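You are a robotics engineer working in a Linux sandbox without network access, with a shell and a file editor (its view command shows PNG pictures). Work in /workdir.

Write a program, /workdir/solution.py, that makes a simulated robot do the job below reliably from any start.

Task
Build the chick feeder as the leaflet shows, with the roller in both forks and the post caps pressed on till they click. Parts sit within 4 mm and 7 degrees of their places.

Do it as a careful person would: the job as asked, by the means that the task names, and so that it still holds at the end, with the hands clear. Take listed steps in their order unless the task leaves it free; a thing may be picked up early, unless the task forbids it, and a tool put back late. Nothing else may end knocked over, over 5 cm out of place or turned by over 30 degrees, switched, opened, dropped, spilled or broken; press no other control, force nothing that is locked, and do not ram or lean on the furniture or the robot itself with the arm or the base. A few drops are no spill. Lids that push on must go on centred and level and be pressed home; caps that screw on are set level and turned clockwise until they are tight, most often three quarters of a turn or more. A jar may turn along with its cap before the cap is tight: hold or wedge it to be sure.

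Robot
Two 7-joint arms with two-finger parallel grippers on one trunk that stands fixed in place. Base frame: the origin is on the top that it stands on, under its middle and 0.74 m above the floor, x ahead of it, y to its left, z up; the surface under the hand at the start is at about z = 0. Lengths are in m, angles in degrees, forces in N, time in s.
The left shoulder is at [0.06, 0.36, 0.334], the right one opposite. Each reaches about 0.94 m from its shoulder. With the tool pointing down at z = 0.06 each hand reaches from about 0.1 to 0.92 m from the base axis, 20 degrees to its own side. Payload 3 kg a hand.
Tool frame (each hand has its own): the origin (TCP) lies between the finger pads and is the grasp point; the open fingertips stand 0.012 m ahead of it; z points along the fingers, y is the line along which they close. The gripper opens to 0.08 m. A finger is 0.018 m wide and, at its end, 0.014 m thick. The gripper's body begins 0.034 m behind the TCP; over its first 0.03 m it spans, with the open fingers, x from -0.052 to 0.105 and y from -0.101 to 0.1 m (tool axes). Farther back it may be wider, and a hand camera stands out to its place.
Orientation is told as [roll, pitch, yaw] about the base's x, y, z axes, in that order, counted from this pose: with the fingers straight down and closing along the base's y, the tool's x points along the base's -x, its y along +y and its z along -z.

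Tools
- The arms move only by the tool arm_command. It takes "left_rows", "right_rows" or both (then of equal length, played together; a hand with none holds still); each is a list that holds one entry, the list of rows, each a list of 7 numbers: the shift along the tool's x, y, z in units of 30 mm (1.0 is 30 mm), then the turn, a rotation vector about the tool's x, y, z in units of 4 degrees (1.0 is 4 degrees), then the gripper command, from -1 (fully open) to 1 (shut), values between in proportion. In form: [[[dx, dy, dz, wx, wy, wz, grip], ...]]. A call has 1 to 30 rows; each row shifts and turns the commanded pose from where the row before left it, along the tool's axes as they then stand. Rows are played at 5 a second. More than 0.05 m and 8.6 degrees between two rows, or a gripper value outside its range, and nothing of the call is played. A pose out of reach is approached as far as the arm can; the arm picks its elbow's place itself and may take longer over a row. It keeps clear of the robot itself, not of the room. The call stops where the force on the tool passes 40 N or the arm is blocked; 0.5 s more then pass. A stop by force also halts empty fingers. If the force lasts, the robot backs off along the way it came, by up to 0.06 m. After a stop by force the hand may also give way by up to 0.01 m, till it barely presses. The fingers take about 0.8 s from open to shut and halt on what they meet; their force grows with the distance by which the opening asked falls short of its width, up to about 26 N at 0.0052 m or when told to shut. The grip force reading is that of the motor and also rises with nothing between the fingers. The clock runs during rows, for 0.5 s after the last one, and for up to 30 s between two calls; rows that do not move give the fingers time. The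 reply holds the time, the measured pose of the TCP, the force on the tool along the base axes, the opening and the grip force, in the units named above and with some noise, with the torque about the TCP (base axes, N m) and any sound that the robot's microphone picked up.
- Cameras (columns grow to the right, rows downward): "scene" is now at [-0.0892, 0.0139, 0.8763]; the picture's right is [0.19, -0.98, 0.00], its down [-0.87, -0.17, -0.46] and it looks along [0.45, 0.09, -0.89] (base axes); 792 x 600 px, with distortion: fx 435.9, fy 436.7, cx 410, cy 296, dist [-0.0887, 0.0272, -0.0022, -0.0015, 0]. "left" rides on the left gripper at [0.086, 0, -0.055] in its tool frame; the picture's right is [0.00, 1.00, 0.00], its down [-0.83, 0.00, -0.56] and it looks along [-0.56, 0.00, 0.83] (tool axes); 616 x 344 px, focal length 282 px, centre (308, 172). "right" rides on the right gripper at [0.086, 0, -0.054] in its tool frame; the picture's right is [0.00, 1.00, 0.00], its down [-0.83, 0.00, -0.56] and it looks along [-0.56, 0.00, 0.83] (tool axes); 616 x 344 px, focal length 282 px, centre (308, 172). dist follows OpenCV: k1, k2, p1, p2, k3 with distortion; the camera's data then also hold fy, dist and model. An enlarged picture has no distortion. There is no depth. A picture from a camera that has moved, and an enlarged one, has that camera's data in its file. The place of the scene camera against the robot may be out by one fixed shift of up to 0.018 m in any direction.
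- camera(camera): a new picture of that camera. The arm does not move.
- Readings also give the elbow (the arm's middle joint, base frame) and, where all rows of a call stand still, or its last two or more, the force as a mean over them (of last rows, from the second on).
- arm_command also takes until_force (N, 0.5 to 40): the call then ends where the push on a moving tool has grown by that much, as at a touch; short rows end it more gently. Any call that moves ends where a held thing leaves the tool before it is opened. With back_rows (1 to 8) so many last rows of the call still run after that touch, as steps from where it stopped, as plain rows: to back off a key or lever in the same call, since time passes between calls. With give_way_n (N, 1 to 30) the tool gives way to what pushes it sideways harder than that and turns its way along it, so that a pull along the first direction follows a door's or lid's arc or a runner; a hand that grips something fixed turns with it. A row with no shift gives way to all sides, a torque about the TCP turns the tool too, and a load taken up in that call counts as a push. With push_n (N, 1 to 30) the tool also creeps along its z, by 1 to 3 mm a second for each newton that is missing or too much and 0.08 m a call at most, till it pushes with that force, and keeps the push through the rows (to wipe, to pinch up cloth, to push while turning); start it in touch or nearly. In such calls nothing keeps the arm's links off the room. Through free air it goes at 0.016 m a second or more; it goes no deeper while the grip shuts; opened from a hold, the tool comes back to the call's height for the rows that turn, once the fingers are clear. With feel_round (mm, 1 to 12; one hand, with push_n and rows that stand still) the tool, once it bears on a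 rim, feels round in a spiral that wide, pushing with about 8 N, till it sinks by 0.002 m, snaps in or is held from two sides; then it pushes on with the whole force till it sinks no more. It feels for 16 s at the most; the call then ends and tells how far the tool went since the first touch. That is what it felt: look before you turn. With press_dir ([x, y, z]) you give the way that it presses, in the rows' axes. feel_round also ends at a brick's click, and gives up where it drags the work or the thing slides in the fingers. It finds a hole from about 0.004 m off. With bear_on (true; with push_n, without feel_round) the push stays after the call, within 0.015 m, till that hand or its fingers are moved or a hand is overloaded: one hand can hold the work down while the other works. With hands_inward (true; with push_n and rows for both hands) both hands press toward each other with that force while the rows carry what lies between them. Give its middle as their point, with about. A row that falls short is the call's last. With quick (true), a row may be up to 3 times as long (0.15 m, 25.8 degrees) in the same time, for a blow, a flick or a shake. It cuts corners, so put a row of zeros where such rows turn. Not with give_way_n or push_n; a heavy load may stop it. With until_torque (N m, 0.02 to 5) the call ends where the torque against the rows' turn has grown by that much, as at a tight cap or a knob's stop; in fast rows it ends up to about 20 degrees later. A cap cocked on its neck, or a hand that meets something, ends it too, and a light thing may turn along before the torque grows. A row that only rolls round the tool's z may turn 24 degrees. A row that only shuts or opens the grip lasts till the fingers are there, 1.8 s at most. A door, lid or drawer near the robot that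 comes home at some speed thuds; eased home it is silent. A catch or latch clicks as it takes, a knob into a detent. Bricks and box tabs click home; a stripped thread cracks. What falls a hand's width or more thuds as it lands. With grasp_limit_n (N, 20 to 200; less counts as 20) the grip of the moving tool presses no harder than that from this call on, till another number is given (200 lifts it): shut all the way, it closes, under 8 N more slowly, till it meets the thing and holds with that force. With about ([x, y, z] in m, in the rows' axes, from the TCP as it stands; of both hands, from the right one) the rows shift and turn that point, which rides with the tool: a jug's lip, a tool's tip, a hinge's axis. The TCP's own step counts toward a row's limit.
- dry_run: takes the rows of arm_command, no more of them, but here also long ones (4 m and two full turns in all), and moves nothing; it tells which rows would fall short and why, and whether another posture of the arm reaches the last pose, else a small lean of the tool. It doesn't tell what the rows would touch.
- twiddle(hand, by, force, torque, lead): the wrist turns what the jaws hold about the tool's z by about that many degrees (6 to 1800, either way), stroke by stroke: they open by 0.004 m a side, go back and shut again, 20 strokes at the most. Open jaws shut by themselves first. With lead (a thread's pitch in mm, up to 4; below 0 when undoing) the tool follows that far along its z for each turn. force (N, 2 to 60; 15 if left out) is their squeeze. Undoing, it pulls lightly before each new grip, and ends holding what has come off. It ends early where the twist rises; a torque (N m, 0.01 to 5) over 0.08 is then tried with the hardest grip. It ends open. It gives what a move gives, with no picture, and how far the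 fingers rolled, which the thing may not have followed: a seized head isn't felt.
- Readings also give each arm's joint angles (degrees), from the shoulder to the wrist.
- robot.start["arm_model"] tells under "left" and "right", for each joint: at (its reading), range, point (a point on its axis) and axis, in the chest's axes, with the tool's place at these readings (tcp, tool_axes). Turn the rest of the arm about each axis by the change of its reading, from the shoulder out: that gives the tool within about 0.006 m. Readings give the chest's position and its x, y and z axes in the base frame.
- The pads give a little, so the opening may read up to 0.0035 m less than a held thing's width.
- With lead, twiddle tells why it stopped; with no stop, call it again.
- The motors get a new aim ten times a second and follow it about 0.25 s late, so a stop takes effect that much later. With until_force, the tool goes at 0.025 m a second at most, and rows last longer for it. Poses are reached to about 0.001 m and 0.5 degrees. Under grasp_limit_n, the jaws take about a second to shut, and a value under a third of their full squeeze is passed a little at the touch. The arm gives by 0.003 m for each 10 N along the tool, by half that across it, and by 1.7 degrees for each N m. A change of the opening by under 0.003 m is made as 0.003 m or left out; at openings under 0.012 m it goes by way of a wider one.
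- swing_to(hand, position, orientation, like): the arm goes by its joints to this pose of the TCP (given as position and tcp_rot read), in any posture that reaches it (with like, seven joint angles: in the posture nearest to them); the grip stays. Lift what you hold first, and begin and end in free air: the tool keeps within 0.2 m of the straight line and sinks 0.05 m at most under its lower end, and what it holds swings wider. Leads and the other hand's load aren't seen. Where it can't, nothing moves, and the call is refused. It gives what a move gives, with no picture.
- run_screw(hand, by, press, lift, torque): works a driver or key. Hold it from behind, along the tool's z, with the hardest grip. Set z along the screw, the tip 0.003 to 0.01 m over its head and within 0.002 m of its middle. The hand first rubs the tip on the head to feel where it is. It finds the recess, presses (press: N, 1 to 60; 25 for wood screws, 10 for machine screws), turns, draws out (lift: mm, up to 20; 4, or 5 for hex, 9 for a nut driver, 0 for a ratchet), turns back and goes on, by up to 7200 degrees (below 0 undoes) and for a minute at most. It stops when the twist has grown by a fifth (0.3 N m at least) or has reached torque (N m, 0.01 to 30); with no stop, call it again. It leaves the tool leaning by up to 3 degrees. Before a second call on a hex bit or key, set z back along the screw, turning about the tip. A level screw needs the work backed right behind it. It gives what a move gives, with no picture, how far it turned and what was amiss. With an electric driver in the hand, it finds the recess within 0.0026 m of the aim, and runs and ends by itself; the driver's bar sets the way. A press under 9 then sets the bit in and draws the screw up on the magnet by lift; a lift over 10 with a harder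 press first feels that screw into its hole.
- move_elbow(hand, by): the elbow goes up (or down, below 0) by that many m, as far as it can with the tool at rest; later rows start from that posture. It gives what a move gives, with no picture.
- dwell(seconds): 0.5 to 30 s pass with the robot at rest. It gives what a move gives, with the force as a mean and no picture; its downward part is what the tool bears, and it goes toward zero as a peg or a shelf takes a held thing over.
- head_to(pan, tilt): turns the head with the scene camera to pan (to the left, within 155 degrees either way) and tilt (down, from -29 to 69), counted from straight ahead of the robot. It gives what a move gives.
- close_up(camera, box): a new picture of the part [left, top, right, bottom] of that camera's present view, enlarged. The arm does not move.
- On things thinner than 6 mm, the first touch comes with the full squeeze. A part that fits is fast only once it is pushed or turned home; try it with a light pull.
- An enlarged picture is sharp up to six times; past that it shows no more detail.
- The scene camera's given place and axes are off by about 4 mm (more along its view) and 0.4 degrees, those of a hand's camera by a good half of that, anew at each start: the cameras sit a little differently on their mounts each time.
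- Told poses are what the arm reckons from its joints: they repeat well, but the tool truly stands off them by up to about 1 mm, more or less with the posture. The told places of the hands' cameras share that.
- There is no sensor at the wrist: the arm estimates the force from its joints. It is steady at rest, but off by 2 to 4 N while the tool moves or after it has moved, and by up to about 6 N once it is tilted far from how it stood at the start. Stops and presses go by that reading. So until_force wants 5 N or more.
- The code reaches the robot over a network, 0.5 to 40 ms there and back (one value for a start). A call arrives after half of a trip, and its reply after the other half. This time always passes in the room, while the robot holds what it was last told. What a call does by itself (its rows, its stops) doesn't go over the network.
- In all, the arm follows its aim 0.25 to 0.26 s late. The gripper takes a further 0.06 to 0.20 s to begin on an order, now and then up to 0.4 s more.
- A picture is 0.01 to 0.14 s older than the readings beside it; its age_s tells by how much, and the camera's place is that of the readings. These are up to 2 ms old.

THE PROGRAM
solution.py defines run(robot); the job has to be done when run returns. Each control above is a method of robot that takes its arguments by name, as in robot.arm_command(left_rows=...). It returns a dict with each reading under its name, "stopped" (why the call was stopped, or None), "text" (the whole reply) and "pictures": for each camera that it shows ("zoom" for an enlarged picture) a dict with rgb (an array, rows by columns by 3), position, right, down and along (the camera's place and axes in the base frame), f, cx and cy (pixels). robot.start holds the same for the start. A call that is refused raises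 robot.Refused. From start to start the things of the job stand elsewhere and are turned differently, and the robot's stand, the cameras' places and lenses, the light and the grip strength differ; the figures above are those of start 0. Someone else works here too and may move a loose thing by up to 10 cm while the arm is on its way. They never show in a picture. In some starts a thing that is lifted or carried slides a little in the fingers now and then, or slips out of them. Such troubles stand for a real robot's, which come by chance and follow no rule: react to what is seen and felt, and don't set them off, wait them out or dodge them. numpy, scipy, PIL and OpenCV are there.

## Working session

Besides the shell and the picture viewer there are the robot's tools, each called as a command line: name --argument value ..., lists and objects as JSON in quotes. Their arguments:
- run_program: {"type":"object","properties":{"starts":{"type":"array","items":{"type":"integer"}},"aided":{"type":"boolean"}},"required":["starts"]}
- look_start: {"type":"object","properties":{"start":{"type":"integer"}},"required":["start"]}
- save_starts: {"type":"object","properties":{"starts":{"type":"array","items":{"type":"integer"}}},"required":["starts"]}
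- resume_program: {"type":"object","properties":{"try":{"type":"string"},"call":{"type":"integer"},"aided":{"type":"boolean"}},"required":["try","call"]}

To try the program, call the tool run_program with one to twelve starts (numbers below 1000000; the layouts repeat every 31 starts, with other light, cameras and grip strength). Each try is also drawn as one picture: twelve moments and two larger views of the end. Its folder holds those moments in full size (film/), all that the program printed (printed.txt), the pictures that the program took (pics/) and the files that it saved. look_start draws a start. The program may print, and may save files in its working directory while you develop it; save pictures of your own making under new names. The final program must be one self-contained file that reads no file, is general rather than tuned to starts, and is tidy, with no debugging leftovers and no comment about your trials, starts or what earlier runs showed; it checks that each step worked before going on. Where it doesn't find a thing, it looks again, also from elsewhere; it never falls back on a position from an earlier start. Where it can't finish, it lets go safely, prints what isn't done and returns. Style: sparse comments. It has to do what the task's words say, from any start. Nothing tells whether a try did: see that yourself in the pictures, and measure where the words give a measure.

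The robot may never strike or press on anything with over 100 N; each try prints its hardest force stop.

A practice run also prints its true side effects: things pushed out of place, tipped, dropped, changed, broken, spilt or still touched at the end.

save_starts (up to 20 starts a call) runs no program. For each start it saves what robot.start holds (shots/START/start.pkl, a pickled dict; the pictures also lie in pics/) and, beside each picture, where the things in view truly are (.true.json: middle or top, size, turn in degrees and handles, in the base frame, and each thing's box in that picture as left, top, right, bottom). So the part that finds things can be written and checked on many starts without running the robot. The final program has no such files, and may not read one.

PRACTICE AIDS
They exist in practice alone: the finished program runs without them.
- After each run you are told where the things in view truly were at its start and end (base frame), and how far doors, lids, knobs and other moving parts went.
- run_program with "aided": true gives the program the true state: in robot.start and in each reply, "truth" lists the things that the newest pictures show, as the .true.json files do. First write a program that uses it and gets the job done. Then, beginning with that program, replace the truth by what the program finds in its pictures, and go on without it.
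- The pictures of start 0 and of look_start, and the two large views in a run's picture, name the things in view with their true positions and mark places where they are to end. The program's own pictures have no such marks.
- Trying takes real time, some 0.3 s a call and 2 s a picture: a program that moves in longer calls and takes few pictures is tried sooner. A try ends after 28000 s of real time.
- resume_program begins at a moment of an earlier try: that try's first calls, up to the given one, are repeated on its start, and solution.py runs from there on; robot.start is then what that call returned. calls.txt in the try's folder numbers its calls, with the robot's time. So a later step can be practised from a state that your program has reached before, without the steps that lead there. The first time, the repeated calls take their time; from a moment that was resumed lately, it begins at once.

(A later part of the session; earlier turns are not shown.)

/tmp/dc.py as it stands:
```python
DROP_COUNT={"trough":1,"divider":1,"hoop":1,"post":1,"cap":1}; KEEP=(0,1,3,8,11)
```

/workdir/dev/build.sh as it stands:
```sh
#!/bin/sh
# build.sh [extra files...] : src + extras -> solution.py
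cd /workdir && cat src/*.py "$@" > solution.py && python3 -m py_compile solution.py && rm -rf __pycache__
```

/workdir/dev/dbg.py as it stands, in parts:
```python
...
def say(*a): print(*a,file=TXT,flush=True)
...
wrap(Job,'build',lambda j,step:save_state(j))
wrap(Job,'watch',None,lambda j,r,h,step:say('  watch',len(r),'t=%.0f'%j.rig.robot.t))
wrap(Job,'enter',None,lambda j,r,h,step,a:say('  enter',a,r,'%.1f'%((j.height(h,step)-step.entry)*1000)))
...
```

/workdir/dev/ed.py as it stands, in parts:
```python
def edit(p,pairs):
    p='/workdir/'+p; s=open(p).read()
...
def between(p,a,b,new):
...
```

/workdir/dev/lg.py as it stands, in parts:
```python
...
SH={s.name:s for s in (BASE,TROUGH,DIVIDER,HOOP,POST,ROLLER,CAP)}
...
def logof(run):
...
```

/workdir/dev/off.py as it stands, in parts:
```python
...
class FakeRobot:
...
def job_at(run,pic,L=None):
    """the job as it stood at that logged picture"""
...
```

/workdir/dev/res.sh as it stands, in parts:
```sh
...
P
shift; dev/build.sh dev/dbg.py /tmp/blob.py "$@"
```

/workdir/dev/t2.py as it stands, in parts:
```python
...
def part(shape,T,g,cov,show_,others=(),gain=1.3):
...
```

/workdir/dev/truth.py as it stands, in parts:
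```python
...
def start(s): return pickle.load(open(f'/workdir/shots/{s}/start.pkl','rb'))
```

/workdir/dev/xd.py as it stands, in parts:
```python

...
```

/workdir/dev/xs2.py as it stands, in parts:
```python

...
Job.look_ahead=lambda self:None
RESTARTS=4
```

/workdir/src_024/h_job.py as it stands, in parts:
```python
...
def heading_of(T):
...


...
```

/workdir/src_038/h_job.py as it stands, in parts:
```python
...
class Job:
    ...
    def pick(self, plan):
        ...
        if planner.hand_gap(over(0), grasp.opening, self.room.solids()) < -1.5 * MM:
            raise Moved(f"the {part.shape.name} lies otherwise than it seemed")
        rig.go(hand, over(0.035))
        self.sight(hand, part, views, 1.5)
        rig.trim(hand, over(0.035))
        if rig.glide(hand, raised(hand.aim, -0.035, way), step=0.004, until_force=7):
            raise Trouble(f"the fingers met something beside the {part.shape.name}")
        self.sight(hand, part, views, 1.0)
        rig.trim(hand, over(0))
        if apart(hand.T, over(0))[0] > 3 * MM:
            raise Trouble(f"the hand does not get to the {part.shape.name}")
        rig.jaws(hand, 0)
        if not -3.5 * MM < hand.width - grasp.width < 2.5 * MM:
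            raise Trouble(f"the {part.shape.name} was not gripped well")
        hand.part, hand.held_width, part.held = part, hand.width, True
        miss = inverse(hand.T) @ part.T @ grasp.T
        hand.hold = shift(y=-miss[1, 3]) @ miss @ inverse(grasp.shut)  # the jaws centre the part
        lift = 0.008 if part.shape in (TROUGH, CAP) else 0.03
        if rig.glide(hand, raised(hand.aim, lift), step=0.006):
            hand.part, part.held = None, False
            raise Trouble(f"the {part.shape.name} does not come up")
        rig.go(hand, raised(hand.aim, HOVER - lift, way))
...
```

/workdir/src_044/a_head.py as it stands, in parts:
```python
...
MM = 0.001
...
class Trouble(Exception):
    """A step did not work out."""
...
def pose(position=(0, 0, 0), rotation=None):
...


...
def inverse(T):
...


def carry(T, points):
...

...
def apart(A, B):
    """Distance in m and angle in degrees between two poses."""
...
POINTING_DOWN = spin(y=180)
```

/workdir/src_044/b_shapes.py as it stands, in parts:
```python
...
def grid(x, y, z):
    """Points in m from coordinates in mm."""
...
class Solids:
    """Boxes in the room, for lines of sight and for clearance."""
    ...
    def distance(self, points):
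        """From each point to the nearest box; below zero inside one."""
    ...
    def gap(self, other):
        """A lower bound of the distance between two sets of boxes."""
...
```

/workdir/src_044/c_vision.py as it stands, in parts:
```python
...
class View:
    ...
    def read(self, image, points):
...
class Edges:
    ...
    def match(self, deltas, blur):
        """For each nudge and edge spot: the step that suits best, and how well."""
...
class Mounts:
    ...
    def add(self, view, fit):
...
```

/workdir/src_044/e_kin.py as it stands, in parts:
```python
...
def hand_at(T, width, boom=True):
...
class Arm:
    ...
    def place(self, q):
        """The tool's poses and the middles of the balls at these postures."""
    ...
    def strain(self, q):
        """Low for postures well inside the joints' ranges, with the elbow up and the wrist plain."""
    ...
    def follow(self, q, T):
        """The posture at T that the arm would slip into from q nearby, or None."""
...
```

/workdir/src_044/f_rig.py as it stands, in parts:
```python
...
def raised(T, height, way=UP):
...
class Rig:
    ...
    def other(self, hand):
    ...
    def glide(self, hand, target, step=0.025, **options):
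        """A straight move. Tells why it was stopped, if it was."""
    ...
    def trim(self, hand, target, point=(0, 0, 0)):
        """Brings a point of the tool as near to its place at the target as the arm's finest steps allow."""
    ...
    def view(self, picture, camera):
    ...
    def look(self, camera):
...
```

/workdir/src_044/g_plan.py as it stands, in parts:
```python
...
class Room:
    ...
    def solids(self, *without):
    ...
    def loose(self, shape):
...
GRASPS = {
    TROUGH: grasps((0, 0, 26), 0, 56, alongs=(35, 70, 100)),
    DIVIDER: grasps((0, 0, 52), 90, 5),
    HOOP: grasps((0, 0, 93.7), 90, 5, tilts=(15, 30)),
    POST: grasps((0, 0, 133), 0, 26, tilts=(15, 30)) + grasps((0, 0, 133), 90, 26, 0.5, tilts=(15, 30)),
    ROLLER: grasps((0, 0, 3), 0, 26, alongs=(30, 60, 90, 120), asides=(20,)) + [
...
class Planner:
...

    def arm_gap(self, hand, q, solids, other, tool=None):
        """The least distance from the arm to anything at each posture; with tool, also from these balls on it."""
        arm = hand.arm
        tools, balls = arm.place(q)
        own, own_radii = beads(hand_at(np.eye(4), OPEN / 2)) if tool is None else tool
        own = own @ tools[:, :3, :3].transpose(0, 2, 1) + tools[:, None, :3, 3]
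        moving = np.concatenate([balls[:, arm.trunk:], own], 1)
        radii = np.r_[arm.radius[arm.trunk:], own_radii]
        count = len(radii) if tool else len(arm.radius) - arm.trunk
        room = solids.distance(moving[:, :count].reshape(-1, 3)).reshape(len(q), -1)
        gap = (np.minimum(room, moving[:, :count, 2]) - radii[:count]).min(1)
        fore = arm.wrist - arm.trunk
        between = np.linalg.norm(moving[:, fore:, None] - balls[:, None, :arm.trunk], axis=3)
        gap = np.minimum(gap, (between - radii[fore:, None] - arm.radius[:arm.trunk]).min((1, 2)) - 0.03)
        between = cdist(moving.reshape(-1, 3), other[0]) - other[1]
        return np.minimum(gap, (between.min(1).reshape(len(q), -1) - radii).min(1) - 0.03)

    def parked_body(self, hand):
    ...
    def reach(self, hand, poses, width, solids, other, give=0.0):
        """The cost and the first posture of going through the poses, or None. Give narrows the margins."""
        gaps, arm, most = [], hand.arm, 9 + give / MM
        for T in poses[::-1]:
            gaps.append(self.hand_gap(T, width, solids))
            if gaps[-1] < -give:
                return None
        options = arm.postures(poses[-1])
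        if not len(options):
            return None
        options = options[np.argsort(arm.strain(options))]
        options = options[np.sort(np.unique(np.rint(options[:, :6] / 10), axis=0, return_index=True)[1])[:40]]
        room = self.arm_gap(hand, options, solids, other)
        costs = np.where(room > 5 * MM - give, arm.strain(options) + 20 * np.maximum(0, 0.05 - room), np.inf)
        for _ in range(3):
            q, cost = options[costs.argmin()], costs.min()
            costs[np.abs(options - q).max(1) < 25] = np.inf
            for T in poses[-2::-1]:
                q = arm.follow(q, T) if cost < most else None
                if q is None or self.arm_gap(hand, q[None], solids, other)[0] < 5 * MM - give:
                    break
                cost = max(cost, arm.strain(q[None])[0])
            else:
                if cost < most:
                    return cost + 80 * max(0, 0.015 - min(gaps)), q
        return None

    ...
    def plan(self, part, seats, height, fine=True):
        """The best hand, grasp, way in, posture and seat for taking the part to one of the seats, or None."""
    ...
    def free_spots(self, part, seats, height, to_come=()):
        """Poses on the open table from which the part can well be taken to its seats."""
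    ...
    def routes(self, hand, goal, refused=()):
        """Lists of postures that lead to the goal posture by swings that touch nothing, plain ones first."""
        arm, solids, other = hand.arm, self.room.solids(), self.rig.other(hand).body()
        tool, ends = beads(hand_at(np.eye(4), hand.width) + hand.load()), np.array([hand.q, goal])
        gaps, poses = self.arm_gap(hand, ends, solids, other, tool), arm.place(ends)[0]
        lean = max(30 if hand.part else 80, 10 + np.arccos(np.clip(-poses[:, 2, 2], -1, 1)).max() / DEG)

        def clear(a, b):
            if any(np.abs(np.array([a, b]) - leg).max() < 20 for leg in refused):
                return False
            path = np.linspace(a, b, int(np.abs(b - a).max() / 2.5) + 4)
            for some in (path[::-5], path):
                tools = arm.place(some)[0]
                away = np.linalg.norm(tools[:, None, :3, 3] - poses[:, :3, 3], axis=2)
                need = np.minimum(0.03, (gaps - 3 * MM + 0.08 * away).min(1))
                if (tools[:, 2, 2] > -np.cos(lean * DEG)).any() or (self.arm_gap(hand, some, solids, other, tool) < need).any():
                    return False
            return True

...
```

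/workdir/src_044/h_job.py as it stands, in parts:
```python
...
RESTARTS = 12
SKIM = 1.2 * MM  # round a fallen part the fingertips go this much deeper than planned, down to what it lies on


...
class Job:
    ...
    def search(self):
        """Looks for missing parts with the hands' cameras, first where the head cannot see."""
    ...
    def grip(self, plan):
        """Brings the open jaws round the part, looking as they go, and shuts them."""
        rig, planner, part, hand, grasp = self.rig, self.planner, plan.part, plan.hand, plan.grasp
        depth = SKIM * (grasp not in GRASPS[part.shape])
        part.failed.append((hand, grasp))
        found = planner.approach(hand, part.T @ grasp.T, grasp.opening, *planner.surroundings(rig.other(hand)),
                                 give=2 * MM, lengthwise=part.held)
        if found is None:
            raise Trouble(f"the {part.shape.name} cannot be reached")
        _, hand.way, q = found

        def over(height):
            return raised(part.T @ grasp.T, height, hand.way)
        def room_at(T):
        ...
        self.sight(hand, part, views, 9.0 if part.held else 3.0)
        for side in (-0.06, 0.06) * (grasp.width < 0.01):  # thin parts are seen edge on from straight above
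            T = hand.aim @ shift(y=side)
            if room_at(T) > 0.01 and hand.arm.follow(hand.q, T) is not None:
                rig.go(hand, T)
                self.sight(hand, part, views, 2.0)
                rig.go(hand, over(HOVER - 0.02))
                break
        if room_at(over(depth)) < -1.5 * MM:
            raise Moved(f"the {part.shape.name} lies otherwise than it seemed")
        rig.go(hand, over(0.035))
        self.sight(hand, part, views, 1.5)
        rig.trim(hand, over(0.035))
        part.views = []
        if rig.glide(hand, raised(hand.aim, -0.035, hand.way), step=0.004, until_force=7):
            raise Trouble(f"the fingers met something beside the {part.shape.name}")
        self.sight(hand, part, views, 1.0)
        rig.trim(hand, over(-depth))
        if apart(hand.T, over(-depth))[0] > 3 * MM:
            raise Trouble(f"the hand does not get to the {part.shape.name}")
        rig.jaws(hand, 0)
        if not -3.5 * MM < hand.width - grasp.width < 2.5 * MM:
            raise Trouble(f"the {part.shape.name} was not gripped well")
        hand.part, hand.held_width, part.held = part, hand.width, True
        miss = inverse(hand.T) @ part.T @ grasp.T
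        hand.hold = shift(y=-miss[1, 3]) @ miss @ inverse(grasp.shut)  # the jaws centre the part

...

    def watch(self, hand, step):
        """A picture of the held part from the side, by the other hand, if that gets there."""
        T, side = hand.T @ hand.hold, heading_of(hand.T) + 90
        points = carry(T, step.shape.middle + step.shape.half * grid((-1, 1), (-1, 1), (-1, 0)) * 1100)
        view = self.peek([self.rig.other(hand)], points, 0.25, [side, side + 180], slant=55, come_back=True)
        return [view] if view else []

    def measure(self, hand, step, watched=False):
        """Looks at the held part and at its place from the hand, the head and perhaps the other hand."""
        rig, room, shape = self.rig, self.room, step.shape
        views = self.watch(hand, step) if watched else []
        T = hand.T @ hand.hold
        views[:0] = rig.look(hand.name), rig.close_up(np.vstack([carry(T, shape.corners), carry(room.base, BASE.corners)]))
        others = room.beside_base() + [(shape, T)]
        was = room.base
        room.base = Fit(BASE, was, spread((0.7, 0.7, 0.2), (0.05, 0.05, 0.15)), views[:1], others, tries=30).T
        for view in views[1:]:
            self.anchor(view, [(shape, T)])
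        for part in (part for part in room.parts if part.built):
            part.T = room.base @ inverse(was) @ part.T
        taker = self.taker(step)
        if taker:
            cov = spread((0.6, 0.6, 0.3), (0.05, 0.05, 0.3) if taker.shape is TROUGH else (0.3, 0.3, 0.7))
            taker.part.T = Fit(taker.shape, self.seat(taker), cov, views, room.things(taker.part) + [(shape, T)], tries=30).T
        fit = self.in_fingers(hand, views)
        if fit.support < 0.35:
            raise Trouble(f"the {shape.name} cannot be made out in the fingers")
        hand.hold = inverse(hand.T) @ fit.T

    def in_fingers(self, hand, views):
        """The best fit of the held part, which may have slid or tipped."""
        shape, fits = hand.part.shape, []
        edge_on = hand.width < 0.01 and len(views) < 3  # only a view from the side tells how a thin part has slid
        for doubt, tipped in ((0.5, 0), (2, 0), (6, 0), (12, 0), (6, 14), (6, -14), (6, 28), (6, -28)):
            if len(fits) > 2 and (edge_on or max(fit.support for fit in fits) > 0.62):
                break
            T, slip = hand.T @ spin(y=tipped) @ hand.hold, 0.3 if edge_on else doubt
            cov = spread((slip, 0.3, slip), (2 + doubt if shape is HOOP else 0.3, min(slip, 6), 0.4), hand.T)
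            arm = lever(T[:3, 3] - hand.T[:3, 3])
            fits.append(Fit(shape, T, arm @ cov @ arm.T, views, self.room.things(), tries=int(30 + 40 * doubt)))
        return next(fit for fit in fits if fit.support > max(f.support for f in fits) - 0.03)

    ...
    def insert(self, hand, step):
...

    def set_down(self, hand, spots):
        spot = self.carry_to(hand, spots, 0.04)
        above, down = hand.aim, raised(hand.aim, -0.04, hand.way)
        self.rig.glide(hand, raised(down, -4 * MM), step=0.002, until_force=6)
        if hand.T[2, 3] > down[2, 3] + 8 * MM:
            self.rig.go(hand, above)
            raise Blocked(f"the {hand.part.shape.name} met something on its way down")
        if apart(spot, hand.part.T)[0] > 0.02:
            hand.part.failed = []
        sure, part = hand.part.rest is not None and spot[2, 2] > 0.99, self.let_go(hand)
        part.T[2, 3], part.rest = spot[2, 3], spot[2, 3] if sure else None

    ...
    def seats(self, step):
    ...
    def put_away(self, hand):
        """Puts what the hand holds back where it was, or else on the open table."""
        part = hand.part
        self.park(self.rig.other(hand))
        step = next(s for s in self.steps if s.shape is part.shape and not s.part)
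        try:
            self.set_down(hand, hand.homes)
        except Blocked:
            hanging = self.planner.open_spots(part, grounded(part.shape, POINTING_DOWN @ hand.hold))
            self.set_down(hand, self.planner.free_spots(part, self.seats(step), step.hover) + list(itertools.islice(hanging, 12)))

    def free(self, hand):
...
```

```bash
cd /workdir && python3 - <<'E'
import sys; sys.path.insert(0,'dev')
from ed import *
edit('src/h_job.py',[
('''SKIM = 1.2 * MM  # round a fallen part the fingertips go this much deeper than planned, down to what it lies on
''',''),
('''        depth = SKIM * (grasp not in GRASPS[part.shape])
''',''),
('room_at(over(depth))','room_at(over(MM))'),
('''        rig.trim(hand, over(-depth))
        if apart(hand.T, over(-depth))[0] > 3 * MM:
            raise Trouble(f"the hand does not get to the {part.shape.name}")
''','''        rig.trim(hand, over(0))
        if apart(hand.T, over(0))[0] > 3 * MM:
            raise Trouble(f"the hand does not get to the {part.shape.name}")
        if grasp not in GRASPS[part.shape]:  # round a fallen part the fingertips go down to what it lies on
            rig.glide(hand, raised(hand.aim, -4 * MM, hand.way), step=0.001, until_force=5)
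'''),
('''    def watch(self, hand, step):''','''    def watch(self, hand):'''),
('''        T, side = hand.T @ hand.hold, heading_of(hand.T) + 90
        points = carry(T, step.shape.middle + step.shape.half * grid((-1, 1), (-1, 1), (-1, 0)) * 1100)
''','''        shape, side = hand.part.shape, heading_of(hand.T) + 90
        points = carry(hand.T @ hand.hold, shape.middle + shape.half * grid((-1, 1), (-1, 1), (-1, 0)) * 1100)
'''),
('self.watch(hand, step) if','self.watch(hand) if'),
('''        if fit.support < 0.35:
            raise Trouble(f"the {shape.name} cannot be made out in the fingers")
''','''        if fit.support < 0.55 and not watched:
            return self.measure(hand, step, watched=True)
        if fit.support < 0.35:
            raise Trouble(f"the {shape.name} cannot be made out in the fingers")
'''),
('''    def set_down(self, hand, spots):''','''    def set_down(self, hand, spots, early=8 * MM):
        """Sets the held part down at one of the spots. It may touch that much earlier than expected."""'''),
('down[2, 3] + 8 * MM','down[2, 3] + early'),
('''        step = next(s for s in self.steps if s.shape is part.shape and not s.part)
        try:
''','''        step = next(s for s in self.steps if s.shape is part.shape and not s.part)
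        fit = self.in_fingers(hand, self.watch(hand) + [self.rig.look(hand.name)], from_aside=True)
        if fit.support > 0.55:
            hand.hold = inverse(hand.T) @ fit.T
        try:
'''),
('''            self.set_down(hand, self.planner.free_spots(part, self.seats(step), step.hover) + list(itertools.islice(hanging, 12)))
''','''            spots = self.planner.free_spots(part, self.seats(step), step.hover) + list(itertools.islice(hanging, 12))
            self.set_down(hand, spots, early=0.035)
'''),
('''self.watch(hand) + [self.rig.look(hand.name)], from_aside=True)''','''self.watch(hand) + [self.rig.look(hand.name)])'''),
('''        edge_on = hand.width < 0.01 and len(views) < 3  # only a view from the side tells how a thin part has slid
''','''        aside = any(view.camera == self.rig.other(hand).name for view in views)
        edge_on = hand.width < 0.01 and not aside  # only a view from the side tells how a thin part has slid
'''),
])
s=open('dev/dbg.py').read().replace("lambda j,r,h,step:say('  watch'","lambda j,r,h:say('  watch'"); open('dev/dbg.py','w').write(s)
E
for s in 129 130; do echo == $s; awk '/PICK cap/{n++} n>=1' runs/044_start$s/log.txt | grep -v "tumbled\|measure pic\|lower\|enter" | sed "s/\['stops so far.*N'\]//; s/; the commanded.*//" | cut -c1-190 | grep -B7 -A2 '!! [TR]' | head -52; done
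```

```text
== 129
  sight pic 149 0.79 0.81 [-0.74 -1.56 -0.22][0.02 -0.05 0.12] err[-1.5 -0.6 -0.2] tilt 0
  sight pic 150 0.87 0.84 [0.23 0.01 0.37][-0.01 -0.08 -0.15] err[-1.3 -0.6 0.2] tilt 0
  #458 t=539 arm_c l {'until_force': 7} [197.9 -386.2 21.1] F [0.4, -1.2, 1.5] w 0.0518  ["left hand out of reach, approached as far as the arm can: row 9 (row 9: the arm would meet the robo
  sight pic 151 0.69 0.74 [0.54 0.15 0.45][0.07 -0.17 -0.13] err[-0.8 -0.5 0.6] tilt 0
  #460 t=540 arm_c l {} [197.9 -386.2 21.3] F [0.2, -1.3, 1.3] w 0.0518  ["left hand out of reach, approached as far as the arm can: row 1 (row 1: the arm would meet the robot's body; short 
  #461 t=540 arm_c l {} [197.9 -386.2 21.3] F [0.4, -1.1, 1.6] w 0.0518  ["left hand out of reach, approached as far as the arm can: row 1 (row 1: the arm would meet the robot's body; short 
  #462 t=541 arm_c l {} [197.9 -386.2 21.3] F [0.1, -1.2, 1.4] w 0.0518  ["left hand out of reach, approached as far as the arm can: row 1 (row 1: the arm would meet the robot's body; short 
  !! Trouble the hand does not get to the cap
  REVIEWED t=550 pic 159 [('cap', '[197 -386 1]')] missing []
#473 t=550 PICK cap left cost 6.7 tool [0.0 0.0 16.9][0.0 -15.0 70.0] part [197.2 -386.4 0.6][-0.3 0.0 113.2]
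  sight pic 159 0.70 0.66 [-1.13 -0.11 -0.98][-0.16 0.29 0.37] err[-1.9 -0.5 -0.4] tilt 0
  sight pic 160 0.72 0.66 [0.26 -0.02 0.54][0.00 -0.07 0.17] err[-1.7 -0.5 0.2] tilt 0
  #481 t=562 arm_c l {'until_force': 7} [199.0 -386.6 28.8] F [0.4, -0.1, 1.0] w 0.061  ["left hand out of reach, approached as far as the arm can: row 7 (row 7: the arm would meet the robot
  sight pic 161 0.72 0.65 [0.05 -0.12 -0.00][0.02 -0.13 -0.12] err[-1.6 -0.7 0.2] tilt 0
  #483 t=563 arm_c l {} [199.0 -386.7 28.9] F [0.4, -0.2, 0.7] w 0.061  ["left hand out of reach, approached as far as the arm can: row 1 (row 1: the arm would meet the robot's body; short b
  #484 t=563 arm_c l {} [199.0 -386.6 28.8] F [0.7, -0.2, 0.7] w 0.061  ["left hand out of reach, approached as far as the arm can: row 1 (row 1: the arm would meet the robot's body; short b
  #485 t=564 arm_c l {} [199.0 -386.6 28.8] F [0.4, -0.4, 0.9] w 0.061  ["left hand out of reach, approached as far as the arm can: row 1 (row 1: the arm would meet the robot's body; short b
  !! Trouble the hand does not get to the cap
  REVIEWED t=575 pic 169 [('cap', '[196 -387 0]')] missing []
#496 t=575 PICK cap left cost 7.5 tool [12.0 -0.0 16.9][0.0 -15.0 90.0] part [196.4 -386.7 0.2][-0.2 0.1 113.6]
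--
  #504 t=586 arm_c l {} [202.0 -371.0 55.0] F [0.4, -0.5, 0.0] w 0.076  ["left hand out of reach, approached as far as the arm can: row 1 (row 1: the arm would meet the robot's body; short b
  #505 t=587 arm_c l {} [202.0 -371.0 55.0] F [0.4, -0.4, 0.3] w 0.076  ["left hand out of reach, approached as far as the arm can: row 1 (row 1: the arm would meet the robot's body; short b
  #506 t=588 arm_c l {'until_force': 7} [201.6 -371.1 54.0] F [0.7, -0.6, 1.0] w 0.076  ["left hand out of reach, approached as far as the arm can: row 1 (row 1: the arm would meet the robot
  sight pic 171 0.71 0.79 [-0.05 -0.12 0.06][0.02 -0.11 0.18] err[-1.2 -0.6 0.1] tilt 0
  #508 t=588 arm_c l {} [201.6 -371.1 54.1] F [0.8, -0.3, 0.8] w 0.076  ["left hand out of reach, approached as far as the arm can: row 1 (row 1: the arm would meet the robot's body; short b
  #509 t=589 arm_c l {} [201.6 -371.1 54.1] F [0.8, -0.2, 0.9] w 0.076  ["left hand out of reach, approached as far as the arm can: row 1 (row 1: the arm would meet the robot's body; short b
  #510 t=590 arm_c l {} [201.6 -371.1 54.1] F [0.7, -0.3, 0.9] w 0.076  ["left hand out of reach, approached as far as the arm can: row 1 (row 1: the arm would meet the robot's body; short b
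  !! Trouble the hand does not get to the cap
  REVIEWED t=602 pic 179 [('cap', '[197 -387 0]')] missing []
#521 t=602 PICK cap left cost 9.6 tool [-12.0 0.0 16.9][0.0 -15.0 90.0] part [196.8 -386.5 0.1][-0.3 -0.0 113.2]
== 130
#37 t=72 PICK cap right cost 7.0 tool [0.0 0.0 16.9][0.0 -15.0 -20.0] part [89.9 -561.2 0.0][0.0 0.0 -146.5]
  sight pic 16 0.73 0.82 [-0.07 -0.30 -0.53][-0.04 -0.11 -0.38] err[-1.2 0.5 -0.5] tilt 0
  sight pic 17 0.65 0.71 [0.18 -0.14 0.39][-0.11 -0.02 0.21] err[-1.0 0.3 -0.1] tilt 0
  #47 t=108 arm_c r {'until_force': 7} [89.6 -561.9 15.7] F [-0.4, -1.3, 1.9] w 0.062  
  sight pic 18 0.67 0.73 [0.54 -0.03 0.59][0.02 -0.12 0.10] err[-0.5 0.3 0.5] tilt 0
  held [33.1] hold vs nominal [-0.11 -0.03 0.47][0.16 -0.19 0.19]
  #53 REFUSED swing_to {'hand': 'right', 'position': [0.37063319224353597, -0.7251021865641003, 0.11629358689227], 'orientation': [19.260822435249995, -10.347411668205261, -112.8696383767366
  !! Refusal the right arm cannot swing there: it found no way there; nothing moved
  #58 t=126 arm_c r {'until_force': 6} [589.7 -599.4 18.1] F [-2.3, -0.1, 1.4] w 0.0331 stopped in row 22 (right hand): the force on the tool changed by as much as was asked
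  fetched True [589.8 -599.6 0.0][-0.0 -0.1 -56.5]
--
  #447 t=549 arm_c r {'until_force': 8} [381.5 -352.0 173.5] F [-0.2, -0.7, 1.8] w 0.0331  
  #448 t=551 arm_c r {'until_force': 8} [380.8 -349.8 170.6] F [-0.5, 0.0, 1.8] w 0.0331  
  #449 t=552 arm_c r {'until_force': 8} [382.7 -352.4 169.3] F [-0.5, 0.2, 0.6] w 0.0331  
  #450 t=553 arm_c r {'until_force': 10} [383.3 -352.4 168.1] F [-1.0, 0.4, 6.7] w 0.0331  
  #451 t=556 arm_c r {'until_force': 24} [383.7 -352.6 166.9] F [-0.1, 0.2, 3.3] w 0.0331 stopped in row 13 (right hand): the force on the tool changed by as much as was asked
  BUILT cap 0.78 [0.00 0.00 0.00][0.00 0.00 0.00] err[-0.4 -0.7 0.2] tilt 0
#454 t=559 PICK cap left cost 6.0 tool [12.0 -0.0 15.0][0.0 -0.0 90.0] part [225.3 -343.4 0.0][0.0 0.0 95.3]
  !! Trouble the cap cannot be reached
  REVIEWED t=562 pic 154 [('cap', '[225 -343 0]')] missing []
#462 t=562 PICK cap left cost 8.0 tool [-11.3 -4.1 16.9][0.0 15.0 -70.0] part [225.3 -343.4 0.0][0.0 0.0 95.3]
  sight pic 154 0.75 0.66 [-0.15 1.44 -0.45][0.03 0.09 -0.04] err[0.2 1.1 -0.4] tilt 0
  #467 t=573 arm_c l {} [241.2 -347.6 63.1] F [-1.1, 0.5, -0.7] w 0.0796  ["left hand out of reach, approached as far as the arm can: row 3 (row 3: the arm would meet the robot's body; short
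  !! Refusal the left hand fell short by 13 mm
  REVIEWED t=581 pic 162 [('cap', '[225 -342 -0]')] missing []
#478 t=581 PICK cap left cost 9.1 tool [0.0 0.0 16.9][0.0 15.0 -128.0] part [225.2 -341.9 -0.4][0.1 -0.0 95.3]
  sight pic 162 0.82 0.80 [-0.21 -0.91 0.07][0.01 -0.06 0.00] err[-0.0 0.2 -0.4] tilt 0
  #483 t=591 arm_c l {} [225.2 -341.9 71.7] F [-0.5, 0.5, -0.2] w 0.0656  ["left hand out of reach, approached as far as the arm can: row 2 (row 2: the arm would meet the robot's body; short
  !! Refusal the left hand fell short by 20 mm
  REVIEWED t=600 pic 170 [('cap', '[225 -343 -0]')] missing []
#494 t=600 PICK cap left cost 10.0 tool [11.3 -4.1 15.0][0.0 -0.0 70.0] part [224.9 -342.8 -0.4][0.0 -0.0 95.3]
```

```bash
cd /workdir && grep -c "would meet the robot" runs/0[34]*/log.txt | grep -v ":0" | tr '\n' ' '; echo; grep -h "would meet the robot" runs/044_start129/log.txt | head -2 | cut -c80-400; cat > dev/t69.py <<'E'
from off import *
for f in sorted(glob.glob('/workdir/runs/0[34]*/log.txt')):
    run=f.split('/')[-2]; txt=open(f).read().split('\n'); L=None; seen=set()
    for i,l in enumerate(txt):
        if 'would meet the robot' not in l: continue
        m=re.match(r'  #(\d+) t=\d+ arm_c (\w) .*?\[(.*?)\] F',l); call=int(m[1]); pos=np.array(m[3].split(),float)/1000
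        key=(m[2],*np.round(pos*200))
        if key in seen: continue
        seen.add(key)
        try: L=L or logof(run)
        except Exception: break
        name={'l':'left','r':'right'}[m[2]]
        ks=[k for k,e in enumerate(L) if abs(e['call']-call)<=4]
        if not ks: continue
        k=min(ks,key=lambda k:np.linalg.norm(L[k]['hands'][name][0][:3,3]-pos))
        j=job_at(run,k,L); h=j.rig.hands[name=='right']; o=j.rig.other(h)
        T=pose(pos,h.T[:3,:3]); d=np.linalg.norm(h.T[:3,3]-pos); q=h.q if d<0.002 else h.arm.follow(h.q,T)
        if q is None or d>0.07: continue
        balls=h.arm.place(q[None])[1][0]; ob=o.arm.place(o.q[None])[1][0]
        parts=dict(fing=hand_at(T,h.width)[:2],palm=hand_at(T,h.width)[2:3],boom=hand_at(T,h.width)[3:])
        out=[]
        for n,P in parts.items():
            S=Solids(P); out.append('%s foot %.0f mast %.0f ocol %.0f own %.0f'%(n,S.gap(Solids(j.rig.trunk[1:]))*1e3,S.gap(Solids(j.rig.trunk[:1]))*1e3,(S.distance(ob)-o.arm.radius).min()*1e3,(S.distance(balls[:h.arm.trunk])-h.arm.radius[:h.arm.trunk]).min()*1e3))
        w=slice(h.arm.wrist,None)
        out.append('wrist trunk %.0f ocol %.0f own %.0f'%((Solids(j.rig.trunk).distance(balls[h.arm.trunk:])-h.arm.radius[h.arm.trunk:]).min()*1e3,(cdist(balls[h.arm.trunk:],ob)-h.arm.radius[h.arm.trunk:,None]-o.arm.radius).min()*1e3,(cdist(balls[w],balls[:h.arm.trunk])-h.arm.radius[w,None]-h.arm.radius[:h.arm.trunk]).min()*1e3))
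        print(run,m[2],np.round(pos*1000).astype(int),'d%.0f'%(d*1e3),' | '.join(out))
E
cd dev; python3 t69.py | cut -c1-250
```

```text
runs/034_start67/log.txt:8 runs/034_start71/log.txt:4 runs/038_start102/log.txt:4 runs/038_start107/log.txt:1 runs/038_start111/log.txt:4 runs/044_start129/log.txt:16 runs/044_start130/log.txt:2 
w 0.0518  ["left hand out of reach, approached as far as the arm can: row 9 (row 9: the arm would meet the robot's body; short by 0.003 m and 0.0 degrees)"]
 hand out of reach, approached as far as the arm can: row 1 (row 1: the arm would meet the robot's body; short by 0.003 m and 1.0 degrees)"]
034_start67 l [ 199 -386   21] d0 fing foot 40 mast 60 ocol 106 own 562 | palm foot 19 mast 60 ocol 53 own 460 | boom foot 60 mast 60 ocol 127 own 548 | wrist trunk 55 ocol 40 own 258
034_start67 l [ 202 -372   50] d0 fing foot 38 mast 60 ocol 92 own 548 | palm foot 24 mast 60 ocol 51 own 457 | boom foot 60 mast 60 ocol 123 own 539 | wrist trunk 89 ocol 48 own 254
034_start71 l [ 247 -427   34] d0 fing foot 60 mast 60 ocol 116 own 578 | palm foot 19 mast 60 ocol 42 own 461 | boom foot 60 mast 60 ocol 150 own 516 | wrist trunk 58 ocol 41 own 261
038_start102 l [ 246 -425   32] d0 fing foot 60 mast 60 ocol 116 own 579 | palm foot 18 mast 60 ocol 41 own 461 | boom foot 60 mast 60 ocol 149 own 517 | wrist trunk 56 ocol 42 own 261
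038_start107 r [190 201  93] d10 fing foot 60 mast 60 ocol 102 own 488 | palm foot 23 mast 60 ocol 37 own 423 | boom foot 60 mast 60 ocol 142 own 412 | wrist trunk 120 ocol 45 own 234
038_start111 l [  55 -170   50] d0 fing foot 60 mast 60 ocol 150 own 458 | palm foot 60 mast 59 ocol 94 own 360 | boom foot 30 mast 60 ocol 46 own 463 | wrist trunk 33 ocol 81 own 183
044_start129 l [ 198 -386   21] d0 fing foot 39 mast 60 ocol 106 own 563 | palm foot 18 mast 60 ocol 53 own 460 | boom foot 60 mast 60 ocol 127 own 548 | wrist trunk 56 ocol 41 own 258
044_start129 l [ 199 -387   29] d0 fing foot 52 mast 60 ocol 114 own 543 | palm foot 24 mast 60 ocol 60 own 454 | boom foot 60 mast 60 ocol 132 own 554 | wrist trunk 67 ocol 34 own 259
044_start129 l [ 202 -371   55] d0 fing foot 38 mast 60 ocol 89 own 547 | palm foot 24 mast 60 ocol 49 own 456 | boom foot 60 mast 60 ocol 122 own 538 | wrist trunk 93 ocol 44 own 255
044_start130 l [ 241 -348   63] d37 fing foot 60 mast 60 ocol 123 own 552 | palm foot 60 mast 60 ocol 94 own 461 | boom foot 17 mast 60 ocol 36 own 558 | wrist trunk 109 ocol 36 own 263
044_start130 l [ 225 -342   72] d30 fing foot 56 mast 60 ocol 90 own 513 | palm foot 30 mast 60 ocol 59 own 445 | boom foot 11 mast 60 ocol 37 own 474 | wrist trunk 128 ocol 45 own 256
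```

```bash
cd /workdir/dev && cat > t70.py <<'E'
from off import *
rows=[]
st=start(0); j0=Job(FakeRobot(st)); H=j0.rig.hands
for f in sorted(glob.glob('/workdir/runs/0[34]*/log.txt')):
    run=f.split('/')[-2]
    if run[:3] not in ('032','033','034','038','044'): continue
    txt=open(f).read().split('\n'); L=None; ks=[]
    for i,l in enumerate(txt):
        if 'PICK' in l: name=l.split()[4]; sh=l.split()[3]; bad=False
        if 'would meet' in l: bad=True
        m=re.match(r'  sight pic (\d+)',l)
        if m: k=int(m[1])
        if l.startswith('  held') and sh in('cap','trough','roller'): ks.append((k,name,sh,bad))
    L=logof(run)
    for k,name,sh,bad in ks:
        T,w,q,_,_=L[k]['hands'][name]; h=H[name=='right']; o=H[name!='right']; oq=L[k]['hands'][o.name][2]
        balls=h.arm.place(q[None])[1][0]; ob=o.arm.place(oq[None])[1][0]
        D=cdist(balls[h.arm.trunk:],ob)-h.arm.radius[h.arm.trunk:,None]-o.arm.radius; a,b=np.unravel_index(D.argmin(),D.shape)
        P=hand_at(T,w); g=[(Solids(x).distance(ob)-o.arm.radius).min()*1e3 for x in (P[2:3],P[3:])]; ft=[Solids(x).gap(Solids(j0.rig.trunk[1:]))*1e3 for x in (P[2:3],P[3:])]
        if D.min()<0.06 or min(g)<55 or min(ft)<25: print(run,sh,name[0],np.round(T[:3,3]*1e3).astype(int),'wrist %.0f (%d,%d) palm %.0f boom %.0f foot %.0f %.0f'%(D.min()*1e3,a,b,*g,*ft),'BAD'*bad)
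E
python3 t70.py
```

```text
032_start23 cap l [ 195 -224   14] wrist 51 (12,4) palm 85 boom 158 foot 50 60 
032_start26 roller l [227 429  18] wrist 684 (0,14) palm 685 boom 758 foot 12 60 
032_start29 roller r [283 433  18] wrist 54 (10,0) palm 69 boom 172 foot 44 60 
032_start29 cap l [ 263 -279   14] wrist 79 (7,4) palm 105 boom 74 foot 60 25 
032_start29 cap l [ 274 -434   18] wrist 58 (5,4) palm 85 boom 191 foot 58 60 
032_start30 cap r [  90 -510   17] wrist 674 (9,2) palm 690 boom 712 foot 10 12 
033_start59 trough r [148 170  27] wrist 70 (12,2) palm 52 boom 146 foot 18 60 
033_start59 cap l [ 165 -257   17] wrist 74 (12,4) palm 59 boom 133 foot 15 60 
033_start62 cap l [ 205 -363   16] wrist 50 (9,1) palm 69 boom 140 foot 28 60 
033_start65 trough l [111 -81  27] wrist 55 (12,4) palm 115 boom 221 foot 60 60 
033_start68 cap l [ 227 -332   15] wrist 59 (12,1) palm 53 boom 134 foot 38 60 
033_start68 cap r [  90 -562   17] wrist 647 (1,13) palm 716 boom 804 foot 16 60 
033_start68 cap l [ 237 -240   15] wrist 81 (12,4) palm 95 boom 77 foot 60 19 
033_start82 trough r [134  88  28] wrist 55 (12,2) palm 113 boom 219 foot 60 60 
034_start65 trough l [110 -81  27] wrist 55 (12,4) palm 114 boom 221 foot 60 60 
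034_start67 cap l [ 173 -188   14] wrist 55 (12,4) palm 91 boom 171 foot 60 60 
034_start67 cap l [ 202 -398   17] wrist 33 (9,1) palm 58 boom 133 foot 19 60 
034_start71 cap l [ 257 -431   16] wrist 44 (9,0) palm 56 boom 150 foot 25 60 
034_start73 cap l [ 162 -245   15] wrist 62 (12,4) palm 69 boom 142 foot 24 60 
034_start76 roller r [233 261  19] wrist 91 (12,2) palm 55 boom 117 foot 21 60 
034_start77 trough l [ 146 -173   26] wrist 46 (12,4) palm 79 boom 163 foot 48 60 
034_start82 trough r [134  87  27] wrist 57 (12,2) palm 115 boom 220 foot 60 60 
038_start102 cap l [ 256 -430   16] wrist 54 (9,0) palm 54 boom 147 foot 23 60 
038_start104 cap l [ 160 -245   16] wrist 62 (12,4) palm 69 boom 141 foot 23 60 
038_start107 roller r [172 179  17] wrist 60 (12,2) palm 55 boom 159 foot 18 60 
038_start108 trough l [ 146 -173   25] wrist 47 (12,4) palm 80 boom 164 foot 50 60 
038_start109 roller r [ 86 142  19] wrist 55 (12,2) palm 69 boom 172 foot 37 60 
044_start121 trough r [148 171  28] wrist 68 (12,2) palm 51 boom 145 foot 17 60 
044_start121 cap l [ 165 -258   16] wrist 74 (12,4) palm 58 boom 133 foot 15 60 
044_start122 roller r [284 435  17] wrist 53 (10,0) palm 70 boom 173 foot 44 60 
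044_start122 cap l [ 275 -433   15] wrist 55 (9,0) palm 73 boom 177 foot 43 60 
044_start123 cap r [  90 -510   17] wrist 683 (9,2) palm 690 boom 712 foot 11 12 
044_start127 trough l [111 -81  27] wrist 55 (12,4) palm 115 boom 221 foot 60 60 
044_start129 cap l [ 173 -188   15] wrist 54 (12,4) palm 90 boom 170 foot 59 60 
044_start129 cap l [ 201 -398   16] wrist 42 (9,1) palm 57 boom 131 foot 16 60 
044_start130 cap r [  90 -562   16] wrist 647 (1,13) palm 716 boom 804 foot 15 60 
044_start130 cap l [ 227 -331   15] wrist 60 (12,1) palm 52 boom 134 foot 38 60 
044_start132 cap l [ 263 -419   17] wrist 56 (9,0) palm 43 boom 122 foot 14 60 
```

```bash
cd /workdir && grep -n "arm_gap" src/*.py dev/*.py | cut -c1-170 && python3 - <<'E'
import sys; sys.path.insert(0,'dev')
from ed import *
edit('src/g_plan.py',[
('''    def arm_gap(self, hand, q, solids, other, tool=None):
        """The least distance from the arm to anything at each posture; with tool, also from these balls on it."""
''','''    def arm_gaps(self, hand, q, solids, other, tool=None):
        """At each posture, the arm's clearance from the room and from the other arm; with tool, also of these balls on it."""
'''),
('''        return np.minimum(gap, (between.min(1).reshape(len(q), -1) - radii).min(1) - 0.03)
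''','''        return np.array([gap, (between.min(1).reshape(len(q), -1) - radii).min(1) - 0.03])
'''),
('''        room = self.arm_gap(hand, options, solids, other)
        costs = np.where(room > 5 * MM - give, arm.strain(options) + 20 * np.maximum(0, 0.05 - room), np.inf)
''','''        room = self.arm_gaps(hand, options, solids, other)
        costs = arm.strain(options) + 20 * np.maximum(0, 0.05 - room.min(0)) + 300 * np.maximum(0, 0.022 - room[1])
        costs[room.min(0) < 5 * MM - give] = np.inf
'''),
('self.arm_gap(hand, q[None], solids, other)[0]','self.arm_gaps(hand, q[None], solids, other).min()'),
('self.arm_gap(hand, ends, solids, other, tool), arm','self.arm_gaps(hand, ends, solids, other, tool).min(0), arm'),
('(self.arm_gap(hand, some, solids, other, tool) < need)','(self.arm_gaps(hand, some, solids, other, tool) < need)'),
])
E
dev/build.sh; cd dev; cat > t71.py <<'E'
from off import *
for run,k in (('044_start129',148),('044_start130',147),('038_start102',None),('038_start111',None),('038_start107',None),('034_start71',None)):
    L=logof(run); txt=open(f'/workdir/runs/{run}/log.txt').read().split('\n')
    i=next(i for i,l in enumerate(txt) if 'would meet' in l); p=max(n for n in range(i) if 'PICK' in txt[n]); sh=SH[txt[p].split()[3]]
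    k=int(re.search(r'pic (\d+)',next(l for l in txt[p:] if 'sight pic' in l))[1])
    j=job_at(run,k,L)
    for h in j.rig.hands: h.T,h.q=h.park; h.part=None
    pos=np.array(re.search(r'part \[(.*?)\]',txt[p])[1].split(),float)/1000
    part=min(j.room.loose(sh),key=lambda x:np.linalg.norm(x.T[:3,3]-pos)); step=next(s for s in j.steps if s.shape is sh and not s.part)
    print(run,txt[p][:120])
    for n in range(3):
        pl=j.planner.plan(part,j.seats(step),step.hover); 
        if not pl: print('  none'); break
        h=pl.hand; o=j.planner.parked_body(j.rig.other(h)); T=part.T@pl.grasp.T
        r=j.planner.reach(h,[T],pl.grasp.opening,j.room.solids(),o)
        print('  ',h.name,'%.1f'%pl.cost,fmt(pl.grasp.T@POINTING_DOWN),np.round(T[:3,3]*1000),np.round(j.planner.arm_gaps(h,r[1][None],j.room.solids(),o)[:,0]*1000+(0,30)))
        part.failed.append((h,pl.grasp))
E
python3 t71.py
```

```text
src/g_plan.py:165:    def arm_gap(self, hand, q, solids, other, tool=None):
src/g_plan.py:207:        room = self.arm_gap(hand, options, solids, other)
src/g_plan.py:214:                if q is None or self.arm_gap(hand, q[None], solids, other)[0] < 5 * MM - give:
src/g_plan.py:405:        gaps, poses = self.arm_gap(hand, ends, solids, other, tool), arm.place(ends)[0]
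src/g_plan.py:416:                if (tools[:, 2, 2] > -np.cos(lean * DEG)).any() or (self.arm_gap(hand, some, solids, other, tool) < need).any():
044_start129 #449 t=529 PICK cap left cost 3.1 tool [0.0 0.0 16.9][0.0 -15.0 90.0] part [197.2 -385.0 0.0][0.0 0.0 113.3]
   left 5.2 [ 0.    0.   16.92] [  0. -15.  90.] [ 197. -385.   17.] [30. 45.]
   left 7.9 [-12.     0.    16.92] [  0. -15.  90.] [ 202. -396.   17.] [26. 49.]
   left 9.1 [ 0.    0.   16.92] [  0. -15.  90.] [ 197. -385.   17.] [30. 45.]
044_start130 #462 t=562 PICK cap left cost 8.0 tool [-11.3 -4.1 16.9][0.0 15.0 -70.0] part [225.3 -343.4 0.0][0.0 0.0 95.3]
   left 8.0 [ 0.    0.   16.92] [   0.   15. -128.] [ 225. -343.   17.] [37. 51.]
   left 9.8 [ 0.    0.   16.92] [  0. -15.  52.] [ 225. -343.   17.] [33. 58.]
   left 10.6 [ 0.    0.   17.89] [  0.  30. -70.] [ 225. -343.   18.] [14. 48.]
038_start102 #508 t=654 PICK cap left cost 4.2 tool [0.0 0.0 16.9][0.0 -15.0 160.0] part [244.1 -427.4 0.0][0.0 0.0 80.3]
   left 5.2 [ 0.    0.   16.92] [  0. -15. 160.] [ 244. -427.   17.] [47. 49.]
   right 7.6 [ -0.   -12.    16.92] [  0. -15. 180.] [ 256. -429.   17.] [ 16. 420.]
   left 8.4 [ 0.    0.   16.92] [  0. -15. 160.] [ 244. -427.   17.] [47. 49.]
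038_start111 #431 t=497 PICK cap left cost 3.3 tool [0.0 0.0 16.9][-0.0 15.0 90.0] part [57.2 -179.6 0.0][0.0 0.0 3.3]
   left 3.5 [ 0.    0.   16.92] [  0. -15. -90.] [  57. -180.   17.] [26. 82.]
   left 5.4 [ 0.    0.   16.92] [   0.  -15. -110.] [  57. -180.   17.] [26. 80.]
   left 6.9 [12.   -0.   16.92] [  0. -15. -90.] [  69. -179.   17.] [32. 83.]
038_start107 #369 t=441 PICK roller right cost 1.8 tool [0.0 0.0 3.0][0.0 -0.0 180.0] part [189.5 200.5 14.6][0.1 -0.2 -129.2]
   right 3.0 [30. -0.  3.] [  0.  -0. 180.] [171. 177.  18.] [83. 59.]
   right 3.8 [0.   0.   4.92] [ 0. 15.  0.] [190. 201.  20.] [46. 57.]
   right 5.5 [30.  0.  3.] [ 0. -0.  0.] [171. 177.  18.] [83. 59.]
034_start71 #511 t=668 PICK cap left cost 4.1 tool [0.0 0.0 16.9][0.0 -15.0 -20.0] part [244.8 -428.4 0.0][0.0 0.0 -100.4]
   left 4.9 [ 0.    0.   16.92] [  0. -15. -20.] [ 245. -428.   17.] [47. 50.]
   right 7.5 [ 0.   12.   16.92] [  0. -15.   0.] [ 257. -431.   17.] [ 17. 423.]
   left 8.1 [ 0.    0.   16.92] [  0. -15. -20.] [ 245. -428.   17.] [47. 50.]
```

```bash
cd /workdir && echo 'DROP_COUNT={"divider":1,"cap":1}; KEEP=(0,1,2,8,11)' > /tmp/dc.py && dev/build.sh dev/dbg.py dev/xd.py /tmp/dc.py dev/xs2.py && sed -i 's/^RESTARTS=4$/RESTARTS=6/' solution.py
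```

```text
(no output)
```

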